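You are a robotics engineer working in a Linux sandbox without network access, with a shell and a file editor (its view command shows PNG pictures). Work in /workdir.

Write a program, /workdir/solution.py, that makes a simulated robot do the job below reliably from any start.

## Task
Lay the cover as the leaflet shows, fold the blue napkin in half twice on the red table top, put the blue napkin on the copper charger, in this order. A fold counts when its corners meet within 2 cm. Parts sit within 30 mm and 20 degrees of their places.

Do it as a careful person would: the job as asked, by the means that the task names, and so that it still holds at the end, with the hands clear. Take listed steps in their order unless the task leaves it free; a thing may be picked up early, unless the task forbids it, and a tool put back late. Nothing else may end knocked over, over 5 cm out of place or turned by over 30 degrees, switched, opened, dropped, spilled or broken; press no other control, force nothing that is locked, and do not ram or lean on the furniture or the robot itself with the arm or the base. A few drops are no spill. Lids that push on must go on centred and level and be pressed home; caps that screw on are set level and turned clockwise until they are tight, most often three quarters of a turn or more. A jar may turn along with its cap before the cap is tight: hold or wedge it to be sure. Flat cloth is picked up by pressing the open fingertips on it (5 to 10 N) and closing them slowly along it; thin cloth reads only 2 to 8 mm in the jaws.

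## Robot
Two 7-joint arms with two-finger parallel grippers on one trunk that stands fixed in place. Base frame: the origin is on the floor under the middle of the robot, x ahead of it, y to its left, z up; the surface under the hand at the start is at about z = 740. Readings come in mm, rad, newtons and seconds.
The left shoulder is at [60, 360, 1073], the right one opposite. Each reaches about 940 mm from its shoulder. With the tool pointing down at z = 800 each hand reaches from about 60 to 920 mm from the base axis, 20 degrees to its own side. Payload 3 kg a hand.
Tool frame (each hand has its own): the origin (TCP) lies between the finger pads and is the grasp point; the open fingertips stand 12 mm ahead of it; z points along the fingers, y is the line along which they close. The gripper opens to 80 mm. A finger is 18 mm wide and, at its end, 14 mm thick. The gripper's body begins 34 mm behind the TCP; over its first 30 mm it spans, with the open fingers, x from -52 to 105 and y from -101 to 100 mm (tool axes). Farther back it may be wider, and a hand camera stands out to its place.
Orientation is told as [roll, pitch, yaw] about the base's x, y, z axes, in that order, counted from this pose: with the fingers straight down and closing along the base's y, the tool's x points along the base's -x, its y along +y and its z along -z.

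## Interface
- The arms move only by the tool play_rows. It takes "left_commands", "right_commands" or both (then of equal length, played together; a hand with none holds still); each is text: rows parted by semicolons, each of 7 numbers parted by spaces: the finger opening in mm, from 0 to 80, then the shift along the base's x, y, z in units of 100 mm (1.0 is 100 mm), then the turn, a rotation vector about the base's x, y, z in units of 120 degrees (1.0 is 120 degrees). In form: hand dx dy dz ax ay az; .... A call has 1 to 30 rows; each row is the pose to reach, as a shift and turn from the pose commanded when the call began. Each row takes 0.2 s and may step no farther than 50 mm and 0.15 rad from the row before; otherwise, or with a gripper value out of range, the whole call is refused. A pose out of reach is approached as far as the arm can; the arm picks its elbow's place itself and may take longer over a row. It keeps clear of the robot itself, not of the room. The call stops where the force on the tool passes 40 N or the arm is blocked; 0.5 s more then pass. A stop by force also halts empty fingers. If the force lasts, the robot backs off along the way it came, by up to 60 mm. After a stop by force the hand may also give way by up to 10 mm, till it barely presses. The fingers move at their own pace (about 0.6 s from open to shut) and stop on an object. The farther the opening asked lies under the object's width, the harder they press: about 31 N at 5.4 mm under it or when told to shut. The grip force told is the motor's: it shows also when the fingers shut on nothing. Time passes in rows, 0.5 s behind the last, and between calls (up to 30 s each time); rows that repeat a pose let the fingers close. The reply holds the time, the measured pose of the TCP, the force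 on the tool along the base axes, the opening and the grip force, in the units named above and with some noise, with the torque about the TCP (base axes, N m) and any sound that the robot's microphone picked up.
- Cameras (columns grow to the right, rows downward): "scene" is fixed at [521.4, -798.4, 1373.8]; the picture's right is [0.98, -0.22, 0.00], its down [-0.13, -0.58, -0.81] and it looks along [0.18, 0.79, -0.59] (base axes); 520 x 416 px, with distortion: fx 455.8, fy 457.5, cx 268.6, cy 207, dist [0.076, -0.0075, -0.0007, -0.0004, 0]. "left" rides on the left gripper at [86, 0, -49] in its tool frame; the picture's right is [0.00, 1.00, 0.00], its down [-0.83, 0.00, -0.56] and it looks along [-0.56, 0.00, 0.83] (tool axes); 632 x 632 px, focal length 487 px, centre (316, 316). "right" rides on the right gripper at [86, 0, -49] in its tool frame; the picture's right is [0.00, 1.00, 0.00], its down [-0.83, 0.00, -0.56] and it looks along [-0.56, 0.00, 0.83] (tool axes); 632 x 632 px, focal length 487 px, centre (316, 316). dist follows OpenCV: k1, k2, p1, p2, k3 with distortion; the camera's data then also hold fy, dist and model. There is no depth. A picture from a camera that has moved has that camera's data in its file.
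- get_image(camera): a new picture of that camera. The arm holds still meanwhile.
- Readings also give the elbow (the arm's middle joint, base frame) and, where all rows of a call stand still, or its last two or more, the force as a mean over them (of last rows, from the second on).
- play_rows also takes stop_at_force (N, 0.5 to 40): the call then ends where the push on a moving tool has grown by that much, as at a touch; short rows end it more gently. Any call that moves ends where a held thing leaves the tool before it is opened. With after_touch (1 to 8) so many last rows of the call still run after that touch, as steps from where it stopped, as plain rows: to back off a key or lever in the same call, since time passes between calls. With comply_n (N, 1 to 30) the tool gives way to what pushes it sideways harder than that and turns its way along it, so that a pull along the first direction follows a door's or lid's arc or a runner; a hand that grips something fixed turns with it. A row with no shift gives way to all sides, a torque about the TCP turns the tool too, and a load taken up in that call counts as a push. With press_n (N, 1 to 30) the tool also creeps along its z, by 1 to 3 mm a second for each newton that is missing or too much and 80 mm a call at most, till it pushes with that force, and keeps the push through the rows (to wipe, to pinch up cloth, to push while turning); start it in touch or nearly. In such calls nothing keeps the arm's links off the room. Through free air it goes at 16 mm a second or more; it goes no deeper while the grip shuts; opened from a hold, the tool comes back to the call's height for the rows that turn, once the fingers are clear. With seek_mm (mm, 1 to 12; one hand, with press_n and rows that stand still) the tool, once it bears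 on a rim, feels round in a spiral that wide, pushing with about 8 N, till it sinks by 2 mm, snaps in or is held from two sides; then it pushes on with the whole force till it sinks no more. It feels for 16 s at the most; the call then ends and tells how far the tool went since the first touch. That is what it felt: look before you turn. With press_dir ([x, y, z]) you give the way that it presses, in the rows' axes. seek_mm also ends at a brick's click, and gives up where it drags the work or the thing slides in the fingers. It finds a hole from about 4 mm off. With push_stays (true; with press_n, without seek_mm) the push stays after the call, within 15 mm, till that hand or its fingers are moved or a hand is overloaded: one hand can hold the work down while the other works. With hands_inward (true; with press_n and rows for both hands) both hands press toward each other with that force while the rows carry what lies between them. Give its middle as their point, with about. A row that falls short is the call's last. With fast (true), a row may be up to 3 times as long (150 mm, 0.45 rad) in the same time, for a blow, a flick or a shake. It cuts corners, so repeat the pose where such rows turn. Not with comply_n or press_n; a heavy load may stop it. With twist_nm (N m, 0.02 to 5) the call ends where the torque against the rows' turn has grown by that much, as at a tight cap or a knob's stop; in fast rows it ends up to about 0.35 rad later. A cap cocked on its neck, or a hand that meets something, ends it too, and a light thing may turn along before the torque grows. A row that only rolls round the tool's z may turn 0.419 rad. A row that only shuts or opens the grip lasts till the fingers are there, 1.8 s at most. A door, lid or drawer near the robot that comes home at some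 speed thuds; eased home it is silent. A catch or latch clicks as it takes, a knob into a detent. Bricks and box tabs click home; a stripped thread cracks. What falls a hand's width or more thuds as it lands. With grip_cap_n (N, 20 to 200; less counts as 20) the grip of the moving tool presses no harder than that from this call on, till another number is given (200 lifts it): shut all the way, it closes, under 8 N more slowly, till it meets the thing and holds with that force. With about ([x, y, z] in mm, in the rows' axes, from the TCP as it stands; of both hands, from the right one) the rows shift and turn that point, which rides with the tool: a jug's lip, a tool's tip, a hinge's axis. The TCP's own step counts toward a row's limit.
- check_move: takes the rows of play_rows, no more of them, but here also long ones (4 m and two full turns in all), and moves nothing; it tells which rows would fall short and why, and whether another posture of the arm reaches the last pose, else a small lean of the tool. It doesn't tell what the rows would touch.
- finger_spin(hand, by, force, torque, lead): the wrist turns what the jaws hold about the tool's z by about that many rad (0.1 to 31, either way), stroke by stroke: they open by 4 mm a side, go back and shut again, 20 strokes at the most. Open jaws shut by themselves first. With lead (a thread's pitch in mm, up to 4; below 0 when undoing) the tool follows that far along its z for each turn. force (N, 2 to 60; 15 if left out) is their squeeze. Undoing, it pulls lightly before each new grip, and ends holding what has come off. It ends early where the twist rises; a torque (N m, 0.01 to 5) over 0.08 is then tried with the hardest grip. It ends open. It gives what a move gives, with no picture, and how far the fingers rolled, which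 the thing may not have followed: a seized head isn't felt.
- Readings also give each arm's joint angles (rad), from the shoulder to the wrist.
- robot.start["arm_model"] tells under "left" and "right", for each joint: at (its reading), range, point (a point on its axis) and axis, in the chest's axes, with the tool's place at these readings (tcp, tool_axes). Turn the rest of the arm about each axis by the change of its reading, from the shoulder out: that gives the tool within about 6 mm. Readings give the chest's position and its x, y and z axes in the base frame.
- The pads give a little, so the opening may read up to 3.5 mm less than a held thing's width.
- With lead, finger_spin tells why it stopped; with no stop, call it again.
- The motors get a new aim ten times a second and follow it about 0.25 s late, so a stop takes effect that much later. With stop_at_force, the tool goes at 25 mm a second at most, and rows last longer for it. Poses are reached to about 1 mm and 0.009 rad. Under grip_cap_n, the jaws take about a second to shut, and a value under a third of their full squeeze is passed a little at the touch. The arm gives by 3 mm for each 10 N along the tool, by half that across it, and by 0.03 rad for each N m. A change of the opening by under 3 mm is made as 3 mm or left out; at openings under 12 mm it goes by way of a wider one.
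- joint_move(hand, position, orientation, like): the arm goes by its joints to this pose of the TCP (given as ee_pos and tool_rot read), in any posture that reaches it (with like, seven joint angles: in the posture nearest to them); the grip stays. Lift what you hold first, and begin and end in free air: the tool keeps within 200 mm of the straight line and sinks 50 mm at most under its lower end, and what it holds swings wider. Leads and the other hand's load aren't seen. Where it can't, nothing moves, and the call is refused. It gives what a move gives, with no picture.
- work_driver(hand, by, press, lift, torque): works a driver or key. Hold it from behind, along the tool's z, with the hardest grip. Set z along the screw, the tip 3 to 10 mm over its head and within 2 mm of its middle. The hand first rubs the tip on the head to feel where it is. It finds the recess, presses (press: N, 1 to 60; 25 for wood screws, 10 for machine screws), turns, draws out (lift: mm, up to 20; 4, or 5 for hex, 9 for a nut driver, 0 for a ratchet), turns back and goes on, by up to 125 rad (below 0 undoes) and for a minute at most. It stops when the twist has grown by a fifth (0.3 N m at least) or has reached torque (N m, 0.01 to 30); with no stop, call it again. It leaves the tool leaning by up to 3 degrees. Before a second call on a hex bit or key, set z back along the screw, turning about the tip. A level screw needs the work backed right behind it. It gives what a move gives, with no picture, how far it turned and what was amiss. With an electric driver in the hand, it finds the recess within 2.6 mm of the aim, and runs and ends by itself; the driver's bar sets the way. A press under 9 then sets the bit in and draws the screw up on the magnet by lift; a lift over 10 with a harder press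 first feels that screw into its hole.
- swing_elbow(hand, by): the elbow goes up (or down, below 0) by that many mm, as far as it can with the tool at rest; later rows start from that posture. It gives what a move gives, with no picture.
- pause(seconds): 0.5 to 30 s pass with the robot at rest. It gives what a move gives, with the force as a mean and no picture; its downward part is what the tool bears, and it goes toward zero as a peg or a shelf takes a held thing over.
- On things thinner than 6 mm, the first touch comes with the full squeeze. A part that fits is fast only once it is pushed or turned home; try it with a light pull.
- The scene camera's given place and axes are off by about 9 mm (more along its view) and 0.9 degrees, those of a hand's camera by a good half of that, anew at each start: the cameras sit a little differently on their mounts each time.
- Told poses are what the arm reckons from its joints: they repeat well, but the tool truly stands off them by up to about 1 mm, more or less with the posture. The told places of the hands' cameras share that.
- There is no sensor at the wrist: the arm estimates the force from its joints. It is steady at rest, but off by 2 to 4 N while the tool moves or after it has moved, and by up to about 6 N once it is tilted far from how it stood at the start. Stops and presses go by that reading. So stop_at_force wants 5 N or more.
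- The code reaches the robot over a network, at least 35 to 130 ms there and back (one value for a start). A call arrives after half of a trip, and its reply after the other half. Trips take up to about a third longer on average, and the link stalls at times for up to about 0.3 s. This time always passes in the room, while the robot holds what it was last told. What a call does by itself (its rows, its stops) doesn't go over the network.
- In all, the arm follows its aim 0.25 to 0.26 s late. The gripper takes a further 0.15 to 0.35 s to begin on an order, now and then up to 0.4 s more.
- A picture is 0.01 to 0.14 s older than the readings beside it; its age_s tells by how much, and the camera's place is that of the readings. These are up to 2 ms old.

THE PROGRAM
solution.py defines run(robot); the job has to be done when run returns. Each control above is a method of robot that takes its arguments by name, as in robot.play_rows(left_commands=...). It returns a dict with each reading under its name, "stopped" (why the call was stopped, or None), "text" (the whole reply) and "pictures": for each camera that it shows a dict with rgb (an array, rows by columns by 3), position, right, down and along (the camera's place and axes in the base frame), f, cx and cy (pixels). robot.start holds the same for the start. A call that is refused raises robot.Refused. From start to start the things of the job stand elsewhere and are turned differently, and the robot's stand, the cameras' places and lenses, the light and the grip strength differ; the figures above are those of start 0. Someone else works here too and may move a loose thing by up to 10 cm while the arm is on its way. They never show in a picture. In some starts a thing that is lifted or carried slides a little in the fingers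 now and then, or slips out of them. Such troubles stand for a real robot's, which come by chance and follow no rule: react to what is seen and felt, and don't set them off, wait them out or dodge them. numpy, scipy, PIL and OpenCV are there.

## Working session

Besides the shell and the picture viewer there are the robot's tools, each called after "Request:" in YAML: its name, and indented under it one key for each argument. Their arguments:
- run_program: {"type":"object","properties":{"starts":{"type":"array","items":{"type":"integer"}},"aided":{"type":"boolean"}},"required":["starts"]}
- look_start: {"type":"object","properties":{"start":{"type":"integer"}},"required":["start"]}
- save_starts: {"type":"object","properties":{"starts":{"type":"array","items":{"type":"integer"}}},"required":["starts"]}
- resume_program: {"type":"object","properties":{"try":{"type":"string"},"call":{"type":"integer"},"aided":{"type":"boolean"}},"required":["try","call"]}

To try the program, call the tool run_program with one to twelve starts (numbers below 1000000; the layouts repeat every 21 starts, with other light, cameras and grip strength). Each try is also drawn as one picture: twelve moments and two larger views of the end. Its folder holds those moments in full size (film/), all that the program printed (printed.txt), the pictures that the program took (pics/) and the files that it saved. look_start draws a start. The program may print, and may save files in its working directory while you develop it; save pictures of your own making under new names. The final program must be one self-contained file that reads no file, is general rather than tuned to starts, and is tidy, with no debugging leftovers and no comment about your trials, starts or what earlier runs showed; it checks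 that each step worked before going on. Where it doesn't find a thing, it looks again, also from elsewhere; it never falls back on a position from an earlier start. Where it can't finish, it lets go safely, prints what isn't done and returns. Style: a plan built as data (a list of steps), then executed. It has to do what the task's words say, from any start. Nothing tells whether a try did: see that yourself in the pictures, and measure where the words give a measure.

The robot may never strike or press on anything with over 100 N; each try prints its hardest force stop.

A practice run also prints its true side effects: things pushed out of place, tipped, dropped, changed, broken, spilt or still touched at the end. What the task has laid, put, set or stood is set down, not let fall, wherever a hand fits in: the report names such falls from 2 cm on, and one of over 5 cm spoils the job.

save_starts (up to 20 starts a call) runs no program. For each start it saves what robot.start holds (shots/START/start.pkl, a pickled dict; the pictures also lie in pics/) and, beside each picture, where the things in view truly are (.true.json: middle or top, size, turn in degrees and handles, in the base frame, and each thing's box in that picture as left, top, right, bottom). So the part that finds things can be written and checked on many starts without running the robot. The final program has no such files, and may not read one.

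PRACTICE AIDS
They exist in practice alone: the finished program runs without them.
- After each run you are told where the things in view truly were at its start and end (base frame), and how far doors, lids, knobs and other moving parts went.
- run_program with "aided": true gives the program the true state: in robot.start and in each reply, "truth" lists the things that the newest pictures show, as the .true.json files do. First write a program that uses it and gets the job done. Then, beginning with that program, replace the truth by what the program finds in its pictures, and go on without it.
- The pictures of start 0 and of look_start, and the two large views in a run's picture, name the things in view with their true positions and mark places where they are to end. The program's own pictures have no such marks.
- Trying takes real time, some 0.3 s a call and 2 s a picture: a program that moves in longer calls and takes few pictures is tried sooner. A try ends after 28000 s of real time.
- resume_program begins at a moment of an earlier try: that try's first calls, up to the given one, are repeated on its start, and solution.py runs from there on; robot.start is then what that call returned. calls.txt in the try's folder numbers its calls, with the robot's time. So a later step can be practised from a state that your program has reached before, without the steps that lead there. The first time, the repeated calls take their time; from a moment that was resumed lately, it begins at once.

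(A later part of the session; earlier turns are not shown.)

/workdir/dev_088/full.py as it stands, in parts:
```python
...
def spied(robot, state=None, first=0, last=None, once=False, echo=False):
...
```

```bash
cd /workdir; cat dev/p7_cloth.py dev/p9_job.py dev/full.py dev/spy.py dev/e21.py mk.sh
```

```text
# ---------------------------------------------------------------- seeing the napkin
# From here on, points are in the table's frame: mm in from its near edge, mm left of the charger's middle.

NAPKIN = 333.0
HALF = NAPKIN / 2
CLOTH_Z = TABLE_Z + 3.0
LANE = 226.0            # the napkin is worked on left of this line, clear of the cover
Corner = namedtuple("Corner", "at inward angle legs shading")
Hold = namedtuple("Hold", "at yaw")
# The box round an outline: its corners (near left, near right, far right, far left), how far the
# cloth falls short of each, and the share of the box that it fills.
Sheet = namedtuple("Sheet", "corners depth width turn missing fill")


def framed(points, turn):
    """Points in a frame that is turned by that many degrees."""
    return np.asarray(points) @ np.array([heading(turn), heading(turn + 90)]).T


class Shape:
    """The napkin's outline as one view shows it."""

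    def __init__(self, view, table, z=CLOTH_Z):
        self.table, self.chart = table, Chart(view, z)
        cloth, blueness = self.chart.mask(cloth_mask(view)), self.chart.draw(view.green + view.blue)
        cloth &= blueness > 0.45 * np.median([0.3, *blueness[cloth & (blueness > 0.2)]])
        # Where the light bleaches it, the cloth can be told from the top but not from the floor.
        bleached = self.chart.mask((view.rgb[..., 2] > 225) & (view.green > -0.02) & (view.blue > -0.02))
        bleached &= table.local(self.chart.points)[..., 0] > 6
        whole = morph(morph(cloth | bleached, cv2.MORPH_CLOSE, 5), cv2.MORPH_OPEN, 3)
        self.mask = ndimage.binary_propagation(largest(cloth) & whole, mask=whole)
        outlines = blobs(self.mask, 2500)
        if not outlines:
            raise Trouble("the napkin is not to be seen")
        self.area = cv2.contourArea(outlines[0])
        points = table.local(ndimage.gaussian_filter1d(self.chart.place(outlines[0]), 1.0, axis=0, mode="wrap"))
        if cv2.contourArea(points.astype(np.float32), oriented=True) > 0:
            points = points[::-1]
        closed = np.vstack([points, points[:1]])
        run = np.concatenate([[0], np.cumsum(np.linalg.norm(np.diff(closed, axis=0), axis=1))])
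        # A point to the mm, clockwise from above; the real ones are not at the border of the view.
        self.outline = np.stack([np.interp(np.arange(0, run[-1], 1.0), run, c) for c in closed.T], axis=1)
        self.real = self.value(morph(self.chart.seen, cv2.MORPH_ERODE, 9), self.outline) > 0.5
        self.middle = (self.outline.min(axis=0) + self.outline.max(axis=0)) / 2

    def value(self, image, points):
        return self.chart.value(image, self.table.base(points))

    def distance(self, point):
        return np.linalg.norm(self.outline - point, axis=1).min()

    def nearest(self, point):
        return int(np.linalg.norm(self.outline - point, axis=1).argmin())

    def tips(self, away_from):
        """Points where the outline sticks out, the one farthest from that point first."""
        hull = cv2.approxPolyDP(cv2.convexHull(self.outline.astype(np.float32)), 12.0, True)[:, 0]
        farthest = self.outline[np.linalg.norm(self.outline - away_from, axis=1).argmax()]
        return [farthest, *sorted(hull, key=lambda at: -length(at - away_from))]

    def holds_behind(self, tip):
        """Holds in the middle of the cloth, ever farther behind a tip of the outline."""
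        points = self.table.local(self.chart.points[self.mask])
        reach = np.linalg.norm(points - tip, axis=1)
        middles = [points[np.abs(reach - depth) < 4].mean(axis=0) for depth in (40, 48, 58, 72)]
        return [Hold(at, bearing(at - tip)) for at in middles]

    def holds_beside(self, tip, head):
        """Holds at the rim of a trailed napkin, where it is widest about a hand's breadth from its tip."""
        axis = bearing(head - tip)
        rim = self.outline[np.abs(np.linalg.norm(self.outline - tip, axis=1) - 130) < 35]
        aside = framed(rim - tip, axis)[:, 1]
        widest = np.abs(aside).argmax()
        return [Hold(rim[widest] - depth * np.sign(aside[widest]) * heading(axis + 90), axis) for depth in (25, 31, 37)]

    def is_smooth(self):
        """Whether no edge or sharp wrinkle shows well inside the outline."""
        slope = ndimage.gaussian_gradient_magnitude(np.log(self.chart.draw(self.chart.view.light) + 4), 1.2)
        return (slope[morph(self.mask, cv2.MORPH_ERODE, 37)] > 0.05).sum() < 150

    def leg(self, start, way):
        """The straight run of the outline that leaves a point: its length, a point on it, its direction."""
        best = None
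        for count in (16, 22, 30, 40, 55, 75):
            run = (start + way * np.arange(count)) % len(self.outline)
            points = self.outline[run[4:]]
            middle = points.mean(axis=0)
            along, across = np.linalg.svd(points - middle, full_matrices=False)[2]
            if not self.real[run].all() or np.abs((points - middle) @ across).max() > 1.3:
                break
            best = count, middle, along * np.sign(along @ (points[-1] - points[0]))
        return best

    def corners(self):
        """Points where two straight runs of the outline meet at roughly a right angle, clockwise."""
        ahead, behind = (np.roll(self.outline, k, axis=0) - self.outline for k in (-14, 14))
        sharp = (ahead * behind).sum(axis=1) / np.linalg.norm(ahead, axis=1) / np.linalg.norm(behind, axis=1)
        peaks = (sharp == ndimage.maximum_filter1d(sharp, 21, mode="wrap")) & (sharp > -0.62)
        light, found = np.log(self.chart.draw(self.chart.view.light) + 4), []
        for i in np.flatnonzero(peaks):
            legs = [self.leg(i, way) for way in (1, -1)]
            if not all(legs):
                continue
            (_, a, u), (_, b, v) = legs
            angle = wrap(bearing(u) - bearing(v))
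            if not 62 < angle < 115:
                continue
            at = a + u * np.linalg.solve(np.stack([u, -v], axis=1), b - a)[0]
            inside = np.array([at + s * u + t * v for s in range(4, 30, 2) for t in range(4, 34 - s, 2)])
            if length(at - self.outline[i]) < 6 and self.value(self.mask, inside).mean() > 0.9:
                found.append(Corner(at, bearing(u + v), angle, sorted(leg[0] for leg in legs),
                                    float(self.value(light, inside).std())))
        return found

    def hems(self):
        """Long straight runs of the outline that leave a corner: the corner, their other end, and the heading
        from them into the napkin."""
        for corner, way in itertools.product(self.corners(), (1, -1)):
            run = np.roll(self.outline, -self.nearest(corner.at), axis=0)[::way][:400] - corner.at
            straight = [k for k in range(200, len(run), 3) if np.abs(framed(run[:k], bearing(run[k]))[:, 1]).max() < 8]
            if straight and length(run[straight[-1]]) < NAPKIN + 15:
                end = run[straight[-1] - 6]
                yield corner, corner.at + end, bearing(end) - 90 * way

    def sheet(self):
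        turn = wrap(cv2.minAreaRect(self.outline.astype(np.float32))[2], 90)
        points, corners, missing = framed(self.outline, turn), [], []
        for signs in ((-1, 1), (-1, -1), (1, -1), (1, 1)):
            out = points * signs
            near = out[np.linalg.norm(out - out[out.sum(axis=1).argmax()], axis=1) < 45]
            corners.append(near.max(axis=0) * signs)
            missing.append(np.linalg.norm(near - near.max(axis=0), axis=1).min())
        corners = np.array(corners)
        depth, width = (corners[2:, 0] - corners[1::-1, 0]).mean(), (corners[::3, 1] - corners[1:3, 1]).mean()
        return Sheet(framed(corners, -turn), depth, width, turn, missing, self.area / max(depth * width, 1.0))

    def end_corner(self, expected, ahead, outward):
        """A corner near that point, of an end from which the napkin runs in one direction, with its side
        facing the other. The side is read where it lies on the table."""
        axes = np.array([heading(ahead), heading(outward)])
        points = (self.outline[self.real] - expected) @ axes.T
        points = points[(np.abs(points + (0, 15)) < (80, 60)).all(axis=1)]
        if len(points) > 60:
            end = np.percentile(points[points[:, 1] > points[:, 1].max() - 40, 0], 8)
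            station = max(end + 17, 15 - expected[0]) if axes[0, 0] > 0.7 else end + 17
            flank = points[np.abs(points[:, 0] - station) < 12, 1]
            rim = points[np.abs(points[:, 1] - flank.max(initial=-math.inf) + 20) < 10, 0]
            if len(flank) > 15 and len(rim) > 15:
                return expected + np.array([np.percentile(rim, 25), np.percentile(flank, 75)]) @ axes
        raise Trouble("the napkin's corner is not where it should be")


def is_clean(corner):
    """Whether a corner lies flat and open enough to be pinched."""
    return corner.legs[0] >= 30 and corner.legs[1] >= 40 and abs(corner.angle - 90) < 17 and corner.shading < 0.07


def has_size(sheet, depth, width):
    """Whether the napkin lies as a whole rectangle of that size. Layers that miss each other make it larger."""
    return (abs(sheet.depth / depth - 1) < 0.05 and abs(sheet.width / width - 1) < 0.05
            and max(sheet.missing) < 17 and 0.92 < sheet.fill < 1.06)


def lies_open(sheet):
    """Whether the napkin can be lifted by its near edge. A wave or a turned far corner hangs itself out."""
    return (NAPKIN - 50 < sheet.depth < NAPKIN + 14 and abs(length(sheet.corners[0] - sheet.corners[1]) - NAPKIN) < 16
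            and max(sheet.missing[:2]) < 12 and 0.85 < sheet.fill < 1.15 and abs(sheet.turn) < 12
            and sheet.corners[1, 1] > LANE - 20)


# ---------------------------------------------------------------- the job

# Each action checks its own result. After a trouble, release frees the hands and the step is tried again;
# if what earlier steps did is undone, the plan goes back to the step named by redo.
Step = namedtuple("Step", "what action release attempts redo", defaults=[None])


def make_plan(place):
    cover, napkin, spread = Cover(place), Napkin(place), "spread the napkin"
    return [
        Step("look the table over", place.survey, cover.release, 3),
        *(Step("lay the " + name, functools.partial(cover.lay, name), cover.release, 4) for name in COVER),
        Step(spread, napkin.spread, napkin.release, 12),
        Step("check the cover before folding", cover.check, cover.release, 3),
        Step("fold the napkin in half", napkin.first_fold, napkin.release, 6, spread),
        Step("fold it in half again", napkin.second_fold, napkin.release, 6, spread),
        Step("turn its open side to the edge", napkin.turn_round, napkin.release, 4, spread),
        Step("put the napkin on the charger", napkin.serve, napkin.release, 5, spread),
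        Step("check the cover at the end", cover.check, cover.release, 3),
        Step("take the hands away", place.withdraw, cover.release, 3),
    ]


def attempt(what, action):
    """Runs an action; returns the trouble that it met, or None. Whatever that is, the hands still have to let go."""
    try:
        action()
    except Exception as trouble:
        print("%s: %s" % (what, trouble))
        return trouble
    return None


def execute(plan):
    """Returns the steps that are not done."""
    index, failures = 0, Counter()
    while index < len(plan):
        step = plan[index]
        trouble = attempt(step.what, step.action)
        if trouble is None:
            index += 1
            continue
        attempt("let go", step.release)
        failures[step.what] += 1
        if isinstance(trouble, Undone) and step.redo:
            index = [earlier.what for earlier in plan].index(step.redo)
        if failures[step.what] >= step.attempts:
            break
    return plan[index:]


def run(robot):
    place = Workplace(robot)
    undone = execute(make_plan(place))
    if undone:
        attempt("take the hands away", place.withdraw)
        print("Not done: " + "; ".join(step.what for step in undone[:-1] or undone))
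    else:
        print("The cover is laid, and the napkin lies folded on the charger.")


class Counting:
    def __init__(self, robot):
        self._r, self.n, self.start, self.Refused = robot, 0, robot.start, robot.Refused
    def __getattr__(self, name):
        f = getattr(self._r, name)
        def g(**k):
            self.n += 1
            return f(**k)
        return g
def dump(w, n, name):
    pickle.dump((vars(w.table) | {'spots': {k: tuple(s) for k, s in w.table.spots.items()}}, w.mounts, n.middle, n.hands.empty, n.open_side), open(name, 'wb'))
def load(w, n, name):
    d, w.mounts, n.middle, n.hands.empty, n.open_side = pickle.load(open(name, 'rb'))
    vars(w.table).update(d); w.table.spots = {k: Spot(*s) for k, s in w.table.spots.items()}
def spy_cover(w, c):
    def tr(name, t):
        a = w.table.spots[name]; way = c.carrying_way(name, t)
        print('  %.0f %s %s c%d %s->%s lift %s' % (w.arms.reply['clock'], name, t.hand, t.cost, I([*a.xy, a.yaw]), I([*t.goal.xy, t.goal.yaw]), I([p[2] - t.pick.pose[2] for p in way[::3]])), flush=True)
    wrapm(c, 'transfer', before=tr)
    wrapm(c, 'pull', before=lambda name, t: print('  %.0f pull' % w.arms.reply['clock'], name, w.table.spots[name], I(t.start), I(t.end)))
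def spied(robot, state=None, first=0, last=None, once=False, echo=False):
    aided = 'truth' in robot.start
    robot = Counting(robot)
    w = Workplace(robot)
    plan = make_plan(w)
    n, c = plan[6].action.__self__, plan[7].action.__self__
    if state: load(w, n, state)
    spy(w, n, aided); spy_cover(w, c)
    log = []
    qf = open('q.txt', 'w')
    def traced(r, *a, **k):
        g = w.arms
        print(robot.n, '%.0f' % g.reply['clock'], *[(I(g.measured(h)), np.round(g.reply[h + '_joint angles'], 1).tolist()) for h in HANDS], (r or '')[:30], file=qf, flush=True)
    wrapm(w.arms, 'play', after=traced); wrapm(w.arms, 'swing_to', after=traced); wrapm(w.arms, 'raise_elbow', after=traced)
    def wrapped(i, step):
        def f():
            name = 's_%d.pkl' % robot.n
            dump(w, n, name)
            print('== %d %s  call %d T %.0f' % (i, step.what, robot.n, w.arms.reply['clock']), flush=True)
            try: step.action()
            except Exception as e:
                if not isinstance(e, Trouble): import traceback; traceback.print_exc(file=__import__('sys').stdout); log.append('EXC')
                log.append('%d@%.0f %s' % (i, w.arms.reply['clock'], str(e)[:70])); raise
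            if aided and i in (8, 9, 10, 11):
                t = truth_of(w)
                if t:
                    k = np.array(t['own_corners']); D = np.linalg.norm(k[:, None] - k, axis=2)
                    log.append('F%d %s' % (i - 7, I(np.sort(D, axis=1)[:, 1].max()) if i == 8 else I(D.max())))
        return step._replace(action=f)
    steps = [wrapped(i, s) for i, s in enumerate(plan)]
    if first: steps = [s._replace(action=(lambda s=s, done=[]: s.action() if done else done.append(1))) if i < first else s for i, s in enumerate(steps)]
    if once: steps = [s._replace(attempts=1) if i >= 6 else s for i, s in enumerate(steps)]
    import traceback, sys, io
    out = open('log.txt', 'w'); so = sys.stdout; sys.stdout = out
    try:
        undone = execute(steps[:last])
    except Exception:
        traceback.print_exc(file=out); undone = ['crash']; log.append(traceback.format_exc()[-400:])
    sys.stdout = so; out.close()
    if echo: print(open('log.txt').read()[-1750:])
    print('UNDONE' if undone else 'DONE', log)


import os, pickle
np.set_printoptions(precision=0, suppress=True, linewidth=200)
def truth_of(w, cams=('scene', 'left', 'right')):
    for cam in cams:
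        for t in w.arms.robot.get_image(camera=cam).get('truth', []):
            if t['name'] == 'blue napkin': return t
def nap(w, tag=''):
    t = truth_of(w)
    if t is None: return print('   ', tag, 'no truth')
    c = np.array(t['own_corners']); l = np.hstack([w.table.local(c[:, :2]), c[:, 2:] - 740])
    D = [[length(a - b) for a in c] for b in c]
    print('    T %.0f' % w.arms.reply['clock'], tag, np.rint(l).astype(int).tolist(), 'open', t['lies_open'], 'top', int(t['top_z'] - 740), 'sides', [int(D[i][i - 1]) for i in range(4)], 'max', int(np.max(D)), flush=True)
def wrapm(obj, name, before=None, after=None):
    f = getattr(obj, name)
    def g(*a, **k):
        if before: before(*a, **k)
        r = f(*a, **k)
        if after: after(r, *a, **k)
        return r
    setattr(obj, name, g)
def I(a): return np.rint(np.asarray(a, float)).astype(int).tolist()
def spy(w, n, aided=True):
    g = w.arms
    def stop(s, paths, *a, **o):
        if s and 'stop_at_force' not in o:
            print('   STOP', g.reply['clock'], s, [l[:160] for l in g.reply['text'].split('\n') if 'reach' in l or 'clear' in l or 'short' in l], {h: (I(g.measured(h)), I(p[-1]), I(g.reply[h + '_elbow'])) for h, p in paths.items()}, flush=True)
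    wrapm(g, 'play', after=stop)
    wrapm(g, 'can_play', after=lambda r, p: print('   can', r, [I(g.reply[h + '_elbow']) for h in HANDS], flush=True))
    T = (lambda tag: nap(w, tag)) if aided else (lambda tag: None)
    def looked(sh, *a, **k):
        s = sh.sheet(); print('  look %.0f' % g.reply['clock'], I(s.corners), 'size %.0f %.0f turn %.0f miss %s fill %.2f' % (*s[1:4], I(s[4]), s[5]), flush=True); T('')
    wrapm(n, 'look', after=looked)
    wrapm(n, 'corners_near', after=lambda r, h, *a: print('  corners', h, [(I(c.at), int(c.inward), int(c.angle), c.legs, round(c.shading, 2)) for c in r], flush=True))
    wrapm(n.hands, 'pinch', after=lambda r, h, *a: print('  pinch', h, r, I([*a[0].at, a[0].yaw]), g.width(h), n.hands.empty[h], flush=True))
    wrapm(n.hands, 'tauten', after=lambda r: (print('  taut %.0f' % r, I(n.hands.points())), T('')))
    def sc(c, t): print('  scoop', I(c)); T('before')
    wrapm(n.hands, 'scoop', before=sc, after=lambda r, c, t: print('   widths', n.hands.last, r, flush=True))
    wrapm(g, 'play', after=lambda *a, **k: g.opening['left'] == 0 and setattr(n.hands, 'last', [g.width(h) for h in HANDS]))
    wrapm(n, 'drag_end', before=lambda c, s: print('  drag', I(s)), after=lambda *a: T('dragged'))
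    wrapm(n.hands, 'let_go', before=lambda *a: (print('  let go', I(n.hands.points()), [g.width(h) for h in HANDS]), T('held')))
    wrapm(n.hands, 'open_wide', before=lambda *a: (print('  open', I(n.hands.points()), [g.width(h) for h in HANDS], [I(g.aim[h][3:]) for h in HANDS]), T('held')))
    def glanced(sh, h, at, yaw, d, *a):
        if d > 300: print('  glance', h, 'area %.2f' % (sh.area / NAPKIN ** 2), 'len', I(length(sh.tips(HEAD)[0] - HEAD)), [(I(c.at), c.legs, round(c.shading, 2)) for c in sh.corners()], flush=True); T('')
    wrapm(n, 'glance', after=glanced)
    forces = []
    wrapm(g, 'play', after=lambda *a, **k: forces.append(round(float((g.force('right') - g.force('left'))[1] / 2), 1)))
    wrapm(n.hands, 'tauten', before=lambda: forces.clear(), after=lambda r: print('  forces', forces[:2], forces[-7:]))
    for way in ('take_hem', 'take_corners', 'take_askew'): wrapm(n, way, after=lambda r, s, way=way: print('  ' + way, r, 'area %.2f' % (s.area / NAPKIN ** 2), flush=True))
    wrapm(n, 'free_corners', after=lambda *a: T('free'))
    nc = Shape.end_corner
    def near(self, e, *a):
        r = nc(self, e, *a); print('    end', I(r), 'expected', I(e), flush=True); return r
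    Shape.end_corner = near
LAID = {13: '015_start13', 15: '015_start15', 17: '015_start17'}
START = int(os.getcwd().split('start')[-1]) if 'start' in os.getcwd() else 0
RUN = int(os.getcwd().split('/')[-1].split('_')[0]) if os.getcwd().split('/')[-1][:1].isdigit() else 0
def resumed(robot, fresh=False):
    w = Workplace(robot)
    d, w.mounts = pickle.load(open('/workdir/runs/%s/laid.pkl' % LAID[START], 'rb'))
    vars(w.table).update(d); w.table.spots = {n: Spot(*s) for n, s in w.table.spots.items()}
    w.table.cloth[:] = False
    if fresh: w.find_edge(); print('edge', w.table.edge, w.table.ahead, w.table.charger)
    else: w.table.edge, w.table.ahead = 450 - w.table.charger[0], 0.0
    n = Napkin(w); spy(w, n)
    return w, n


def run(robot):
    kind = {0: 1, 1: 2, 2: 4, 3: 4}.get(START % 100)
    scoop, plan_of, state = Hands.scoop, make_plan, {'done': False}
    def failing(self, points, layers):
        if layers == kind and not state['done']:
            state['done'], keep = True, LAYERS[layers]
            print('INJECT')
            LAYERS[layers] = ((9, 9), (9, 9))
            try: return scoop(self, points, layers)
            finally: LAYERS[layers] = keep
        return scoop(self, points, layers)
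    Hands.scoop = failing
    def planned(place):
        plan = plan_of(place)
        plan[6] = plan[6]._replace(attempts=1)
        plan[8:12] = [s._replace(attempts=3, redo=None) for s in plan[8:12]]
        return plan
    globals()['make_plan'] = planned
    spied(robot)
#!/bin/sh
cd /workdir/dev && cat "$@" > ../solution.py && python3 -m py_compile ../solution.py && wc -l ../solution.py
```

```bash
cd /workdir; sed -n 1,300p dev/p8_napkin.py
```

```text
# ---------------------------------------------------------------- two hands at the cloth

SCOOP_LEAN = 30.0
FIRM = 1.15             # the jaws read at least this much on a pinch that will hold
# Pinches of a hem: opening, distance from the hem, distance from the other edge.
PINCHES = ((40, 30, 20), (30, 24, 14), (40, 27, 22), (46, 32, 18))
# How much more than on one layer the left and the right jaws read on so many, at least and at most.
LAYERS = {1: ((0.0, 0.8), (0.0, 0.8)), 2: ((0.15, 1.7), (0.15, 1.7)), 4: ((0.4, 5.0), (0.95, 3.0))}
HANG_Z = TABLE_Z + 480.0        # from this height the napkin hangs free even by a corner


class Undone(Trouble):
    """The napkin does not lie as the step before left it."""


def abreast(middle, gap, across=90.0):
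    """Points for the left and the right hand on a line of that heading."""
    return np.asarray(middle, float) + np.outer((0.5, -0.5), gap * heading(across))


def splay_for(points):
    """Hands that are close together tilt outward by this much, to keep the wrists apart."""
    gap = length(points[0] - points[1])
    return np.interp(gap, (95, 125), (20, 16)) if 10 < gap < HALF + 10 else 0.0


class Hands:
    """Ways to move, take and let go of cloth. Poses are told by where the shut fingertips are."""

    def __init__(self, place):
        self.place, self.arms, self.table = place, place.arms, place.table
        self.empty, self.one_layer = {}, 1.7        # what the jaws read on nothing and on plain cloth

    def tip(self, hand, at, z, yaw, lean=0.0, opening=0.0, splay=0.0):
        """With an opening, it is the lower finger whose tip is there. The hand tilts toward its camera by the
        splay, and otherwise only near the end of its reach."""
        poses = []
        for pitch in sorted([-splay, *range(-24, 31, 2)], key=lambda pitch: abs(pitch + splay)):
            p = unwound(hand, pose(self.table.base(at), z, yaw + self.table.ahead, pitch, SIDE[hand] * lean))
            p[:3] += tool_axes(p) @ (0.0, SIDE[hand] * opening / 2, -TIP)
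            poses.append(p)
        return min(poses, key=lambda p: max(stretch(hand, p), ARM_REACH - 2))

    def pair(self, points, z, lean=0.0, opening=0.0, wider=0.0):
        """Both hands on the line through two points, cameras outward; with a lean they point ahead of it."""
        across, splay = bearing(points[0] - points[1]), splay_for(points) + wider
        return {hand: self.tip(hand, at, z, across + turn, lean, opening, splay)
                for hand, at, turn in zip(HANDS, points, (180, 0))}

    def where(self, hand):
        return self.table.local(carried(np.array([0.0, 0.0, TIP]), self.arms.aim[hand])[:2])

    def points(self):
        return np.array([self.where(hand) for hand in HANDS])

    def shifted(self, shift, dz, hands=HANDS):
        move = np.array([*(self.table.base(shift) - self.table.base((0, 0))), dz, 0, 0, 0])
        return {hand: self.arms.aim[hand] + move for hand in hands}

    def go(self, *goals, step=30.0, opening=None, **options):
        paths = self.arms.paths(*goals, step=step)
        stopped = self.arms.play(paths, None if opening is None else dict.fromkeys(paths, opening), **options)
        if stopped:
            raise Trouble("the hands did not get there (%s)" % stopped)

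    def stay(self, hands, openings, **options):
        self.arms.play({hand: [self.arms.aim[hand]] * len(openings) for hand in hands},
                       dict.fromkeys(hands, openings), **options)

    def gather(self, points, z, opening):
        """Brings the empty hands side by side over two points."""
        goal = self.pair(points, z)
        if not all(self.arms.arrived(hand, goal[hand], 100.0) for hand in HANDS):
            wide = abreast(points.mean(axis=0) + (0, 40), max(length(points[0] - points[1]) + 80, 320),
                           bearing(points[0] - points[1]))
            self.rise(TRAVEL_Z)
            self.go({hand: within_reach(hand, p) for hand, p in self.pair(wide, max(z, TRAVEL_Z)).items()},
                    step=45.0, opening=opening)
        self.go(goal, opening=opening)

    def zero(self):
        """Notes what the jaws read when they shut on nothing."""
        if not self.empty:
            self.stay(HANDS, [0.0] * 3)
            self.empty = {hand: self.arms.width(hand) for hand in HANDS}

    def holds(self, hand, thickness=0.55):
        return self.arms.opening[hand] == 0 and self.arms.width(hand) > self.empty.get(hand, 0.5) + thickness

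    def check_hold(self, hands=HANDS):
        for hand in hands:
            if not self.holds(hand):
                raise Trouble("the napkin is not in the %s hand" % hand)

    def carry(self, *goals, step=25.0):
        self.go(*goals, step=step)
        self.check_hold(goals[-1])

    def drag(self, start, *goals):
        """Presses shut fingertips on the cloth and draws it along."""
        self.go(start, step=20.0, opening=0.0)
        self.stay(start, [0.0] * 3, press_n=6.0)
        self.go(*({h: at_height(p, self.arms.aim[h][2]) for h, p in goal.items()} for goal in goals),
                step=10.0, press_n=6.0)
        self.go(self.shifted((0, 0), 50, start))

    def on_cloth(self, hand, hold):
        return self.tip(hand, hold.at, TABLE_Z + 5 + self.table.charger_height(self.table.base(hold.at)), hold.yaw)

    def first_hold(self, hand, holds):
        """The first of these holds that the hand can take, turned as little as may be; or None."""
        heights = self.table.heights(8.0, cloth_height=0.0)
        for hold, swing in itertools.product(holds, (0, -20, 20, -40, 40, -60, 60)):
            hold = Hold(hold.at, hold.yaw + swing)
            p = self.on_cloth(hand, hold)
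            if hold.at[0] > 26 and reachable(hand, p) and hand_fits(heights, p, 46.0):
                return hold
        return None

    def take(self, hand, holds):
        """Pinches the cloth at the first of these holds, and at the next ones if it does not come."""
        for first, opening in enumerate((40, 52, 46)):
            hold = self.first_hold(hand, holds[first:] + holds[:first])
            if hold and self.pinch(hand, hold, opening):
                return
        raise Trouble("the %s hand did not get hold of the napkin" % hand)

    def pinch(self, hand, hold, opening):
        """Gathers the cloth between two fingertips and lifts it a little; returns whether it came firmly."""
        p = self.on_cloth(hand, hold)
        self.place.go(hand, *self.place.way_to(hand, raised(p, 45)), opening=opening)
        self.arms.move(hand, p, step=5.0, stop_at_force=12.0)
        self.stay([hand], [opening] * 4, press_n=7.0)
        self.stay([hand], [*np.arange(opening - 10, 10, -10), 0.0], press_n=7.0)
        if self.holds(hand, FIRM):
            self.arms.move(hand, raised(p, 45))
            if self.holds(hand, FIRM):
                return True
            self.arms.move(hand, raised(p, 4), step=15.0)
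        self.stay([hand], [opening + 10] * 3)
        self.arms.move(hand, raised(p, 45))
        return False

    def tauten(self):
        """Moves the hands apart till the held edge pulls at them, and eases it again; returns their distance."""
        points = self.points()
        across = heading(bearing(points[0] - points[1]))

        def widen(mm):
            self.arms.play({hand: [self.shifted(SIDE[hand] * mm / 2 * across, 0)[hand]] * 3 for hand in HANDS})
            self.check_hold()
            return (self.arms.force("right") - self.arms.force("left"))[:2] @ across / 2

        widen(-10)
        slack = widen(4)
        while length(np.subtract(*self.points())) < 1.42 * NAPKIN:
            if widen(4) > slack + 3.0:
                widen(-6)
                return length(np.subtract(*self.points()))
        raise Trouble("the napkin's edge does not come taut")

    def scoop(self, points, layers):
        """Takes an end that overhangs the table by its faces, at two points of its rim: the lower fingers rise
        under it and stay there. If they miss a layer or bend one over, they let go again; returns whether they hold."""
        if points[:, 0].max() > -8:
            raise Trouble("the napkin's end does not stand out over the table's edge")
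        splay = min(splay_for(points), 14.5)

        def stance(inward, up, opening=80.0):
            return {hand: self.tip(hand, (min(end + inward, -clearance + 2 * (up > 0)), side), TABLE_Z + up,
                                   -90 * SIDE[hand], SCOOP_LEAN, opening, splay)
                    for hand, (end, side) in zip(HANDS, points)}

        for clearance in (4.0, 6.5, 9.0):
            self.go(stance(-2, 35), opening=80.0)
            way = [stance(*at) for at in ((-4, -10), (-2, -26), (6, -26), (6, -12), (8, -2), (40, 8))]
            if not self.arms.play(self.arms.paths(*way, step=8.0), stop_at_force=15.0):
                break
            self.go(self.shifted((-25, 0), -5))
        else:
            raise Trouble("the fingers do not get under the napkin's end")
        openings = [*np.arange(74.0, 11, -6), 0.0]
        closing = [stance(40, 8, max(opening, 4.0)) for opening in openings]
        self.arms.play({hand: [goal[hand] for goal in closing] for hand in HANDS}, dict.fromkeys(HANDS, openings))
        widths = np.array([self.arms.width(hand) for hand in HANDS])
        if layers == 1:
            self.one_layer = np.minimum(widths, 1.9)
        least, most = np.array(LAYERS[layers]).T + self.one_layer
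        if all(map(self.holds, HANDS)) and (least <= widths).all() and (widths <= most).all():
            return True
        self.arms.play({hand: [goal[hand] for goal in closing[::-1]] for hand in HANDS}, dict.fromkeys(HANDS, openings[::-1]))
        self.go(self.shifted((-45, 0), -8), self.shifted((-45, 0), 60), step=10.0)
        return False

    def rise(self, z, hands=HANDS, step=45.0):
        """Goes up to that height, and inward where the reach ends."""
        here = self.arms.aim
        goal = {hand: within_reach(hand, at_height(here[hand], max(here[hand][2], z))) for hand in hands}
        self.arms.play(self.arms.paths(goal, step=step))

    def let_go(self, away, hands=HANDS):
        """Opens and leaves in that direction, which lays the held end flat."""
        self.stay(hands, [22.0] * 2)
        self.arms.play(self.arms.paths(self.shifted(30 * heading(away), 25, hands), step=12.0))
        self.rise(TRAVEL_Z, hands, step=15.0)

    def open_wide(self, away):
        """Opens, so that the held end falls flat in that direction, makes room for it, and rises."""
        self.go(self.shifted((0, 0), 0), opening=20.0)
        self.go(self.shifted((0, 0), 4), opening=64.0)
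        self.arms.play(self.arms.paths(self.shifted(12 * heading(away), 2), step=6.0))
        self.rise(TRAVEL_Z, step=12.0)

    def hang(self, gap, *stances, step=25.0):
        """Carries an edge that is held at two points that far apart through stances: depth, height and lean."""
        side = LANE + max(HALF, gap / 2 + 30)
        self.carry(*(self.pair(abreast((depth, side), gap), z, lean) for depth, z, lean in stances), step=step)

    def draw_up(self, gap):
        """Draws the hanging napkin up over the table's edge, which smooths it, till it lies on the top."""
        self.hang(gap, (-40, 1065, 0), (-40, 890, 0), (20, 820, 0), (160, 808, 0))
        self.hang(gap, (287, 808, 28), (305, 779, 28), step=18.0)

    def put_down(self):
        """Lays whatever cloth is held on the free part of the table, and takes the hands off it."""
        holders = [hand for hand in HANDS if self.holds(hand)]
        if any(self.arms.aim[hand][2] > TABLE_Z + 70 or min(self.where(hand) - (60, LANE)) < 0 for hand in holders):
            with contextlib.suppress(Trouble):
                self.place.rest(*(hand for hand in HANDS if hand not in holders))
                self.rise(1065 if len(holders) == 2 else HANG_Z - 60, holders, step=25.0)
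                if len(holders) == 2:
                    self.draw_up(length(np.subtract(*self.points())))
                else:
                    self.carry(*({holders[0]: self.pair(abreast((depth, LANE + 130), 1.0), z)[holders[0]]}
                                 for depth, z in ((60, HANG_Z - 60), (110, 890), (230, 780))))
            if not all(map(self.holds, holders)):
                return self.put_down()
        if holders:
            self.let_go(0, holders)
        self.rise(TRAVEL_Z)


# ---------------------------------------------------------------- spreading, folding and serving the napkin

TRAIL = 52.0            # the napkin is trailed in this direction, from the one point to the other
TAIL, HEAD = np.array([-10.0, LANE + 14]) + np.outer((0, 490), heading(TRAIL))
OVERHANG = 18.0         # so far an end stands out over the table's edge to be taken by its faces
# A hanging end brushes the table sideways, so that it trails: way to the left, its height if it hung free, lean.
TOUCHING_DOWN = ((-45, 13, 0), (0, 1, 4), (40, -8, 8), (80, -28, 11), (120, -56, 12), (108, -73, 0))
# The fingertips' way onto the charger: ahead of and left of its middle, height over its well, lean.
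SERVING = ((-30, 100, 190, 24), (88, 3, 190, 32), (88, 3, 148, 32), (48, 3, 130, 32),
           (-7, 3, 80, 30), (-42, 3, 35, 27), (-54, 3, 19, 24))


class Napkin:
    def __init__(self, place):
        self.place, self.arms, self.table = place, place.arms, place.table
        self.hands = Hands(place)
        self.middle = np.array([130.0, LANE + HALF])
        self.untouched = True
        self.hem_tries = 0          # how often in a row it has been spread by a hem
        self.open_side = None       # the way in which four loose edges of the folded napkin face

    def release(self):
        self.hands.put_down()
        self.place.withdraw()

    def shape(self, hand, z=CLOTH_Z):
        return Shape(self.place.view(hand), self.table, z)

    def look(self, hand="left", z=CLOTH_Z):
        """The whole napkin, looked for all over the table if it is not where it was."""
        elsewhere = sorted((self.table.local(self.table.from_charger(*point)) for point in SEARCH),
                           key=lambda at: length(at - self.middle))
        for at in [self.middle, *elsewhere]:
            for distance in (500, 540, 600):
                view = self.place.look_at(self.table.base(at + (45, 0)), distance, hand, pitches=(22, 12, 0, -12))
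                try:
                    shape = view and Shape(view, self.table, z)
                except Trouble:
                    break
                if shape:
                    at = self.middle = shape.middle
                    if shape.real.all():
                        self.table.note_cloth(shape.outline)
                        return shape
        raise Trouble("the napkin is not to be seen")

    def expect(self, depth, width, hand="left", z=CLOTH_Z):
        shape = self.look(hand, z)
        sheet = shape.sheet()
        if not has_size(sheet, depth, width):
            raise Undone("the napkin measures %.0f by %.0f mm, not %.0f by %.0f" % (sheet.depth, sheet.width, depth, width))
        if depth == width and not shape.is_smooth():
            raise Undone("the napkin's top layers do not lie flat")
        return sheet

    def expect_open(self):
```

```bash
cd /workdir; sed -n 300,600p dev/p8_napkin.py
```

```text
    def expect_open(self):
        sheet = self.look().sheet()
        if not lies_open(sheet):
            raise Undone("the napkin does not lie open")
        return sheet

    def glance(self, hand, at, yaw, distance, pitches=(22, 12, 0, -12, -22)):
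        """The napkin round that point, while the other hand stays where it is."""
        target = with_z(self.table.base(at), CLOTH_Z)
        for swing, pitch in itertools.product((0, -25, 25), pitches):
            p = unwound(hand, viewpoint(target, distance, yaw + swing + self.table.ahead, pitch))
            if reachable(hand, p):
                self.arms.move(hand, *self.place.way_to(hand, p), opening=80.0)
                return self.shape(hand)
        raise Trouble("the %s hand does not reach the napkin" % hand)

    def corners_near(self, hand, at, yaw):
        """A close view's corners, the one nearest that point first."""
        corners = self.glance(hand, at, yaw, 230, (10, 0, -12, -22)).corners()
        return sorted(corners, key=lambda corner: length(corner.at - at))

    def take_corner(self, hand, corner, way):
        """Pinches up the hem that leaves a corner on its left (way 1) or right (-1), as seen from outside."""
        for opening, from_hem, from_side in PINCHES:
            seen = self.corners_near(hand, corner.at, corner.inward + 30 * way)
            if not seen or length(seen[0].at - corner.at) > 65:
                break
            corner = seen[0]
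            hem, side = corner.inward + 45 * way, corner.inward - 45 * way
            hold = self.hands.first_hold(hand, [Hold(corner.at + from_hem * heading(side) + from_side * heading(hem), hem)])
            if hold and self.hands.pinch(hand, hold, opening):
                return
        raise Trouble("the %s hand did not get the napkin's corner" % hand)

    def draw_out(self, corner, other):
        """Pulls a corner that peeps from the heap into the open, away from the other one."""
        outward = bearing(0.7 * heading(bearing(corner.at - other.at)) - heading(corner.inward))
        start, end = corner.at + 13 * heading(corner.inward), corner.at + 95 * heading(outward)
        p = self.hands.tip("left", start, TABLE_Z + 4, corner.inward)
        self.place.travel("left", raised(p, 45), 0.0)
        self.hands.drag({"left": p}, {"left": self.hands.tip("left", end, TABLE_Z, outward + 180)})
        return Corner(end + 12 * heading(outward), outward + 180, *corner[2:])

    def take_corners(self, shape):
        """Takes a heap by two corners that show side by side; returns whether there were such."""
        corners = self.corners_near("left", shape.middle + (60, -50), 200)
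        second = min(filter(is_clean, corners), key=lambda c: c.shading, default=None)
        first = second and min((c for c in corners if length(c.at - second.at) > 45 and 10 < wrap(c.inward - second.inward) < 135),
                               key=lambda c: length(c.at - second.at), default=None)
        if first is None:
            return False
        self.take_corner("left", first if is_clean(first) else self.draw_out(first, second), 1)
        self.hands.carry({"left": self.hands.tip("left", second.at + (65, 215), TABLE_Z + 48, 250)})
        self.take_corner("right", second, -1)
        return True

    def take_hem(self, shape):
        """Takes the napkin by the longest stretch of hem that lies open; returns whether there was one."""
        options = []
        for corner, end, inward in shape.hems():
            ends = sorted([corner.at, end], key=lambda at: -at @ heading(75))
            holds = []
            for hand, near, far in zip(HANDS, ends, ends[::-1]):
                along = bearing(far - near)
                holds.append(self.hands.first_hold(hand, [Hold(near + 28 * heading(inward) + way * heading(along), along)
                                                          for way in (18, 40, 70, 100)]))
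            if all(holds) and length(holds[0].at - holds[1].at) > 180:
                options.append((length(holds[0].at - holds[1].at) - 0.1 * sum(ends)[0] - 300 * corner.shading, holds))
        if options:
            self.place.rest("right")
            for hand, hold in zip(HANDS, max(options, key=lambda option: option[0])[1]):
                self.hands.take(hand, [hold])
        return bool(options)

    def trail(self, options):
        """The left hand takes the napkin at the first place that it can, lets it hang, and trails it across
        the table, so that a corner comes last; returns its shape then."""
        hands = self.hands
        options = ([Hold(at, wrap(yaw + 65, 180) - 65) for at, yaw in holds] for holds in options)
        self.place.rest("right")
        hands.take("left", next((holds for holds in options if hands.first_hold("left", holds)), []))
        hands.rise(HANG_Z + TIP, ["left"], step=25.0)
        hands.carry(*({"left": hands.tip("left", at, z, TRAIL + 180)}
                      for at, z in ((TAIL, HANG_Z), (TAIL, HANG_Z - 70), (HEAD, TABLE_Z + 48))))
        return self.glance("right", TAIL + 150 * heading(TRAIL), 30, 400)

    def take_askew(self, shape):
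        """Takes the napkin by a corner and by a point off that corner's diagonal. First it is trailed
        by its last tail till no fold shortens it."""
        for _ in range(5):
            shape = self.trail(shape.holds_behind(tip) for tip in shape.tips(HEAD))
            self.hands.let_go(TRAIL, ["left"])
            tail = shape.tips(HEAD)[0]
            if length(tail - HEAD) > 345:
                shape = self.trail([shape.holds_beside(tail, HEAD)])
                return self.hands.take("right", shape.holds_behind(shape.tips(HEAD)[0]))
        raise Trouble("the napkin does not unfold")

    def take_lowest(self):
        """The left hand changes to the corner that hung lowest, which is a neighbour of the right hand's."""
        held = self.hands.points()
        self.hands.let_go(0, ["left"])
        corners = self.glance("left", held.mean(axis=0) - (160, 0), 0, 430).corners()
        corners = [c for c in corners if 240 < length(c.at - held[1]) < 340 and c.at[0] < 150]
        if not corners:
            raise Trouble("no corner of the napkin lies free")
        self.take_corner("left", min(corners, key=lambda c: c.at[0]), -1)

    def lay_out(self):
        """Hangs the napkin between the hands, pulls the held edge straight, and lays it on the table."""
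        hands = self.hands
        hands.carry({hand: within_reach(hand, p) for hand, p in hands.shifted((0, 0), 100).items()})
        hands.hang(length(np.subtract(*hands.points())), (100, 1065, 0))
        hands.draw_up(hands.tauten() - 14)
        self.middle = np.array([10 + HALF, LANE + HALF])

    def spread(self):
        """Lays the napkin out by two corners side by side, however it has to get at them."""
        self.hands.zero()
        shape = self.look()
        if lies_open(shape.sheet()):
            return
        flat = shape.area > 0.56 * NAPKIN ** 2 and self.hem_tries < 2
        untouched, self.untouched, self.hem_tries = self.untouched, False, self.hem_tries + 1 if flat else 0
        if not (flat and self.take_hem(shape) or untouched and self.take_corners(shape)):
            self.take_askew(shape)
            self.lay_out()
            self.take_lowest()
        self.lay_out()
        self.hands.let_go(0)
        self.expect_open()

    def near_corners(self, expected):
        """A close look at the near end's corners, from over them."""
        self.hands.gather(abreast(expected.mean(axis=0) + (5, 0), length(expected[0] - expected[1]) - 30),
                          TABLE_Z + 130, 80.0)
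        return np.array([self.shape(hand).end_corner(at, 0, 90 * SIDE[hand]) for hand, at in zip(HANDS, expected)])

    def drag_end(self, corners, shifts):
        """Draws the napkin along by two fingertips on its near end, each by its own way inward."""
        hands, across = self.hands, bearing(corners[0] - corners[1])
        start = corners + np.outer((-22, 22), heading(across)) + 48 * heading(across - 90)
        hands.gather(start, TABLE_Z + 50, 0.0)
        hands.drag(hands.pair(start, TABLE_Z + 5), hands.pair(start + np.outer(shifts, (1, 0)), TABLE_Z))

    def drag_out(self, corners, within):
        """Draws the napkin's near end over the table's edge; returns its corners.
        A corner that droops looks shorter than it is."""
        for attempt in range(4):
            shifts = -OVERHANG - corners[:, 0]
            if np.abs(shifts).max() < within + attempt:
                return corners
            shifts[np.abs(shifts) < within / 2] = 0.0
            self.drag_end(corners, shifts)
            corners = self.near_corners(corners + np.outer(shifts, (1, 0)))
        raise Trouble("the napkin's end does not follow the fingers")

    def lift_end(self, corners, insets, layers, *rise):
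        """Takes the near end close to its corners and lifts it; returns how far it reaches into each hand.
        If its layers part, it is drawn back onto the table and out again."""
        hands = self.hands
        for _ in range(3):
            corners = self.drag_out(corners, 9.0 if layers == 1 else 5.0)
            if hands.scoop(corners - np.outer(np.multiply(insets, (1, -1)), (0, 1)), layers):
                break
            self.drag_end(corners, 14 - corners[:, 0])
            corners = self.near_corners(corners * (0, 1) + (8, 0))
        else:
            raise Undone("the layers of the napkin's end do not lie flat in the fingers")
        line = hands.points() * (0, 1)
        hands.carry(*(hands.pair(line + (depth, 0), height, lean) for depth, height, lean in rise), step=20.0)
        for hand in HANDS:
            self.arms.raise_elbow(hand)
        return np.maximum(-corners[:, 0], OVERHANG - 3)

    def free_corners(self, end, ahead, across, width):
        """The corners of the end that lies on the table while the hands hold up the other."""
        shapes, free = [self.shape(hand) for hand in HANDS], []
        for order, at, outward in zip((shapes, shapes[::-1]), abreast(end, width, across), (across, across + 180)):
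            for shape in order:
                with contextlib.suppress(Trouble):
                    corner = shape.end_corner(at, ahead, outward)
                    if shape.distance(corner) < 12 and shape.real[np.linalg.norm(shape.outline - corner, axis=1) < 25].all():
                        free.append(corner)
                        break
        if len(free) < 2 or abs(length(free[0] - free[1]) - width) > 22:
            raise Trouble("the napkin's free end does not lie flat")
        return np.array(free)

    def fold_over(self, free, ahead, gap, landing, path, aside):
        """Lays the held end on the free one, each hand its own way short of it.
        The path tells distances from there, heights and leans."""
        hands, forward = self.hands, heading(ahead)
        goal = free + np.outer(landing, forward)
        across = bearing(goal[0] - goal[1])
        way, end = np.sign(wrap(across - ahead)), goal.mean(axis=0) + aside * heading(across)
        hands.carry(*(hands.pair(abreast(end + distance * forward, gap, across), TABLE_Z + up, way * lean)
                      for distance, up, lean in path), step=12.0)
        self.middle = free.mean(axis=0) + HALF / 2 * forward

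    def first_fold(self):
        """Lifts the napkin by one edge, lays its lower half crosswise, with one side over the table's edge,
        and the upper half back on it. The upper half lies a little askew, as the second fold will draw it back."""
        hands, lane = self.hands, max(LANE + 30, self.table.local((0, 90))[1])
        depth, high = HALF - 10, TABLE_Z + NAPKIN + 8
        held = self.lift_end(self.expect_open().corners[:2], (28, 28), 1, (15, 790, 20), (25, 860, 6), (80, high, 0))
        gap, hang = hands.tauten(), NAPKIN - held.mean()
        hands.carry(*(hands.pair(abreast((depth, lane + left), gap, across), high)
                      for left, across in ((80, 60), (30, 30), (-45, 0))))
        hands.carry(*(hands.pair(abreast((depth, lane + left), gap, 0), TABLE_Z + hang + up, -lean)
                      for left, up, lean in TOUCHING_DOWN), step=15.0)
        free = self.free_corners((depth, lane), 90, 0, NAPKIN)
        self.fold_over(free, 90, gap, held + (4, -2), ((153, hang - 143, 15), (158, hang - 184, 15), (0, 19, 28)), 2)
        hands.let_go(-90)
        self.expect(NAPKIN, HALF)

    def second_fold(self):
        """Draws the napkin toward the table's edge by its near end, and lays that end on the far one."""
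        hands, insets = self.hands, (25, 17)
        corners = self.near_corners(self.expect(NAPKIN, HALF).corners[:2])
        held = self.lift_end(corners, insets, 2, (5, 790, 20), (5, 850, 6), (-20, 915, 0))
        line, back, far = hands.points() * (0, 1), -20.0, HALF + 14
        for _ in range(3):
            hands.carry(hands.pair(line + (30, 0), 905, 15), step=15.0)
            free = self.free_corners((far + 10, line[:, 1].mean()), 180, 90, HALF)
            if free[:, 0].mean() < far + 8:
                break
            back -= free[:, 0].mean() - far
            hands.carry(hands.pair(line + (back, 0), 915, 0), step=15.0)
        gap = length(line[0] - line[1])
        self.fold_over(free, 180, gap, held + 11, ((110, 135, 5), (40, 75, 12), (0, 19, 15)),
                       insets[1] + 1 + (gap - length(free[0] - free[1])) / 2)
        hands.open_wide(0)
        self.open_side = -90.0
        self.expect(HALF, HALF)

    def turn_round(self):
        """Turns the folded napkin till its open side faces the table's edge, in two stages to spare the wrists."""
        for _ in range(5):
            sheet = self.expect(HALF, HALF)
            self.open_side += wrap(sheet.turn - self.open_side, 90)
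            remaining = wrap(180 - self.open_side)
            if abs(remaining) < 9:
                return
            self.turn_by(sheet, np.clip(remaining, -56, 56))
        raise Trouble("the folded napkin does not turn with the fingers")

    def turn_by(self, sheet, turn):
        """Shuts the napkin in between the four open fingers, and turns it with them."""
        hands, middle = self.hands, sheet.corners.mean(axis=0)
        across = 90 - turn / 2 + wrap(sheet.turn - 90 + turn / 2, 90)
        span = np.ptp(sheet.corners @ heading(across))
        goal = np.array([HALF / 2 + 30, max(LANE + 108, self.table.local((0, 170))[1])])

        def cage(share, room, z):
            line = across + share * (turn + 4 * np.sign(turn))
            points = abreast(middle + share * (goal - middle), span + 16 + 2 * room, line)
            points += abreast((0, 0), 30, line + 90 * np.sign(turn))
            return {hand: hands.tip(hand, at, z, line + half) for hand, at, half in zip(HANDS, points, (180, 0))}

        hands.gather(abreast(middle, span + 45, across), TABLE_Z + 70, 80.0)
        hands.go(cage(0, 13, TABLE_Z + 40), cage(0, 13, TABLE_Z + 9), step=12.0)
        hands.go(cage(0, 13, TABLE_Z + 1), step=2.0)
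        self.open_side, self.middle = self.open_side + turn / 2, goal
        hands.go(*(cage(share, 2, TABLE_Z + 1) for share in np.linspace(0, 1, 28)), step=8.0)
        self.open_side += turn / 2
        hands.go(cage(1, 12, TABLE_Z + 1), cage(1, 12, TABLE_Z + 90), step=15.0)
        hands.go(hands.pair(abreast(goal, 300), TRAVEL_Z), step=45.0)

    def serve(self):
        """Takes all four layers by the open side, and draws the napkin into the middle of the charger."""
        self.place.withdraw()
        self.place.review()
        hands, insets, middle = self.hands, (24, 17), self.table.local(self.table.charger)
        self.lift_end(self.expect(HALF, HALF).corners[:2], insets, 4, (15, 790, 20), (25, 860, 6), (80, 935, 0))
        gap = length(np.subtract(*hands.points()))
        for turn, wider in ((-5, 5), (-11, 5), (0, 7), (-17, 7), (-8, 0)):
            goals = [hands.pair(abreast(middle + ahead * heading(turn) + (0, aside), gap, 90 + turn),
                                CHARGER_WELL_Z + up, lean, wider=wider if up > 30 else 0.4 * wider)
                     for ahead, aside, up, lean in SERVING]
            if self.arms.can_play(self.arms.paths(*goals)):
                stopped = (self.arms.play(self.arms.paths(*goals[:2], step=20.0))
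                           or self.arms.play(self.arms.paths(*goals[2:], step=12.0)))
                hands.check_hold()
                if not stopped:
                    break
                hands.rise(CHARGER_WELL_Z + 200, step=20.0)
        else:
            raise Trouble("the arms find no way to the charger")
        hands.open_wide(180)
        self.middle = middle
        if length(self.expect(HALF, HALF, "right", CHARGER_WELL_Z + 6).corners.mean(axis=0) - middle) > 25:
            raise Undone("the napkin does not lie in the middle of the charger")
```

```bash
cd /workdir; cat > dev/e24.py <<'EOF'


def run(robot):
    plan_of = make_plan
    def planned(place):
        plan = plan_of(place)
        plan[6] = plan[6]._replace(attempts=2)
        plan[8:12] = [s._replace(attempts=3) for s in plan[8:12]]
        return plan
    globals()['make_plan'] = planned
    spied(robot)
EOF
./mk2.sh p9_job.py spy.py full.py e24.py; cp -r dev dev_092
```

```text
2344 ../solution.py
```

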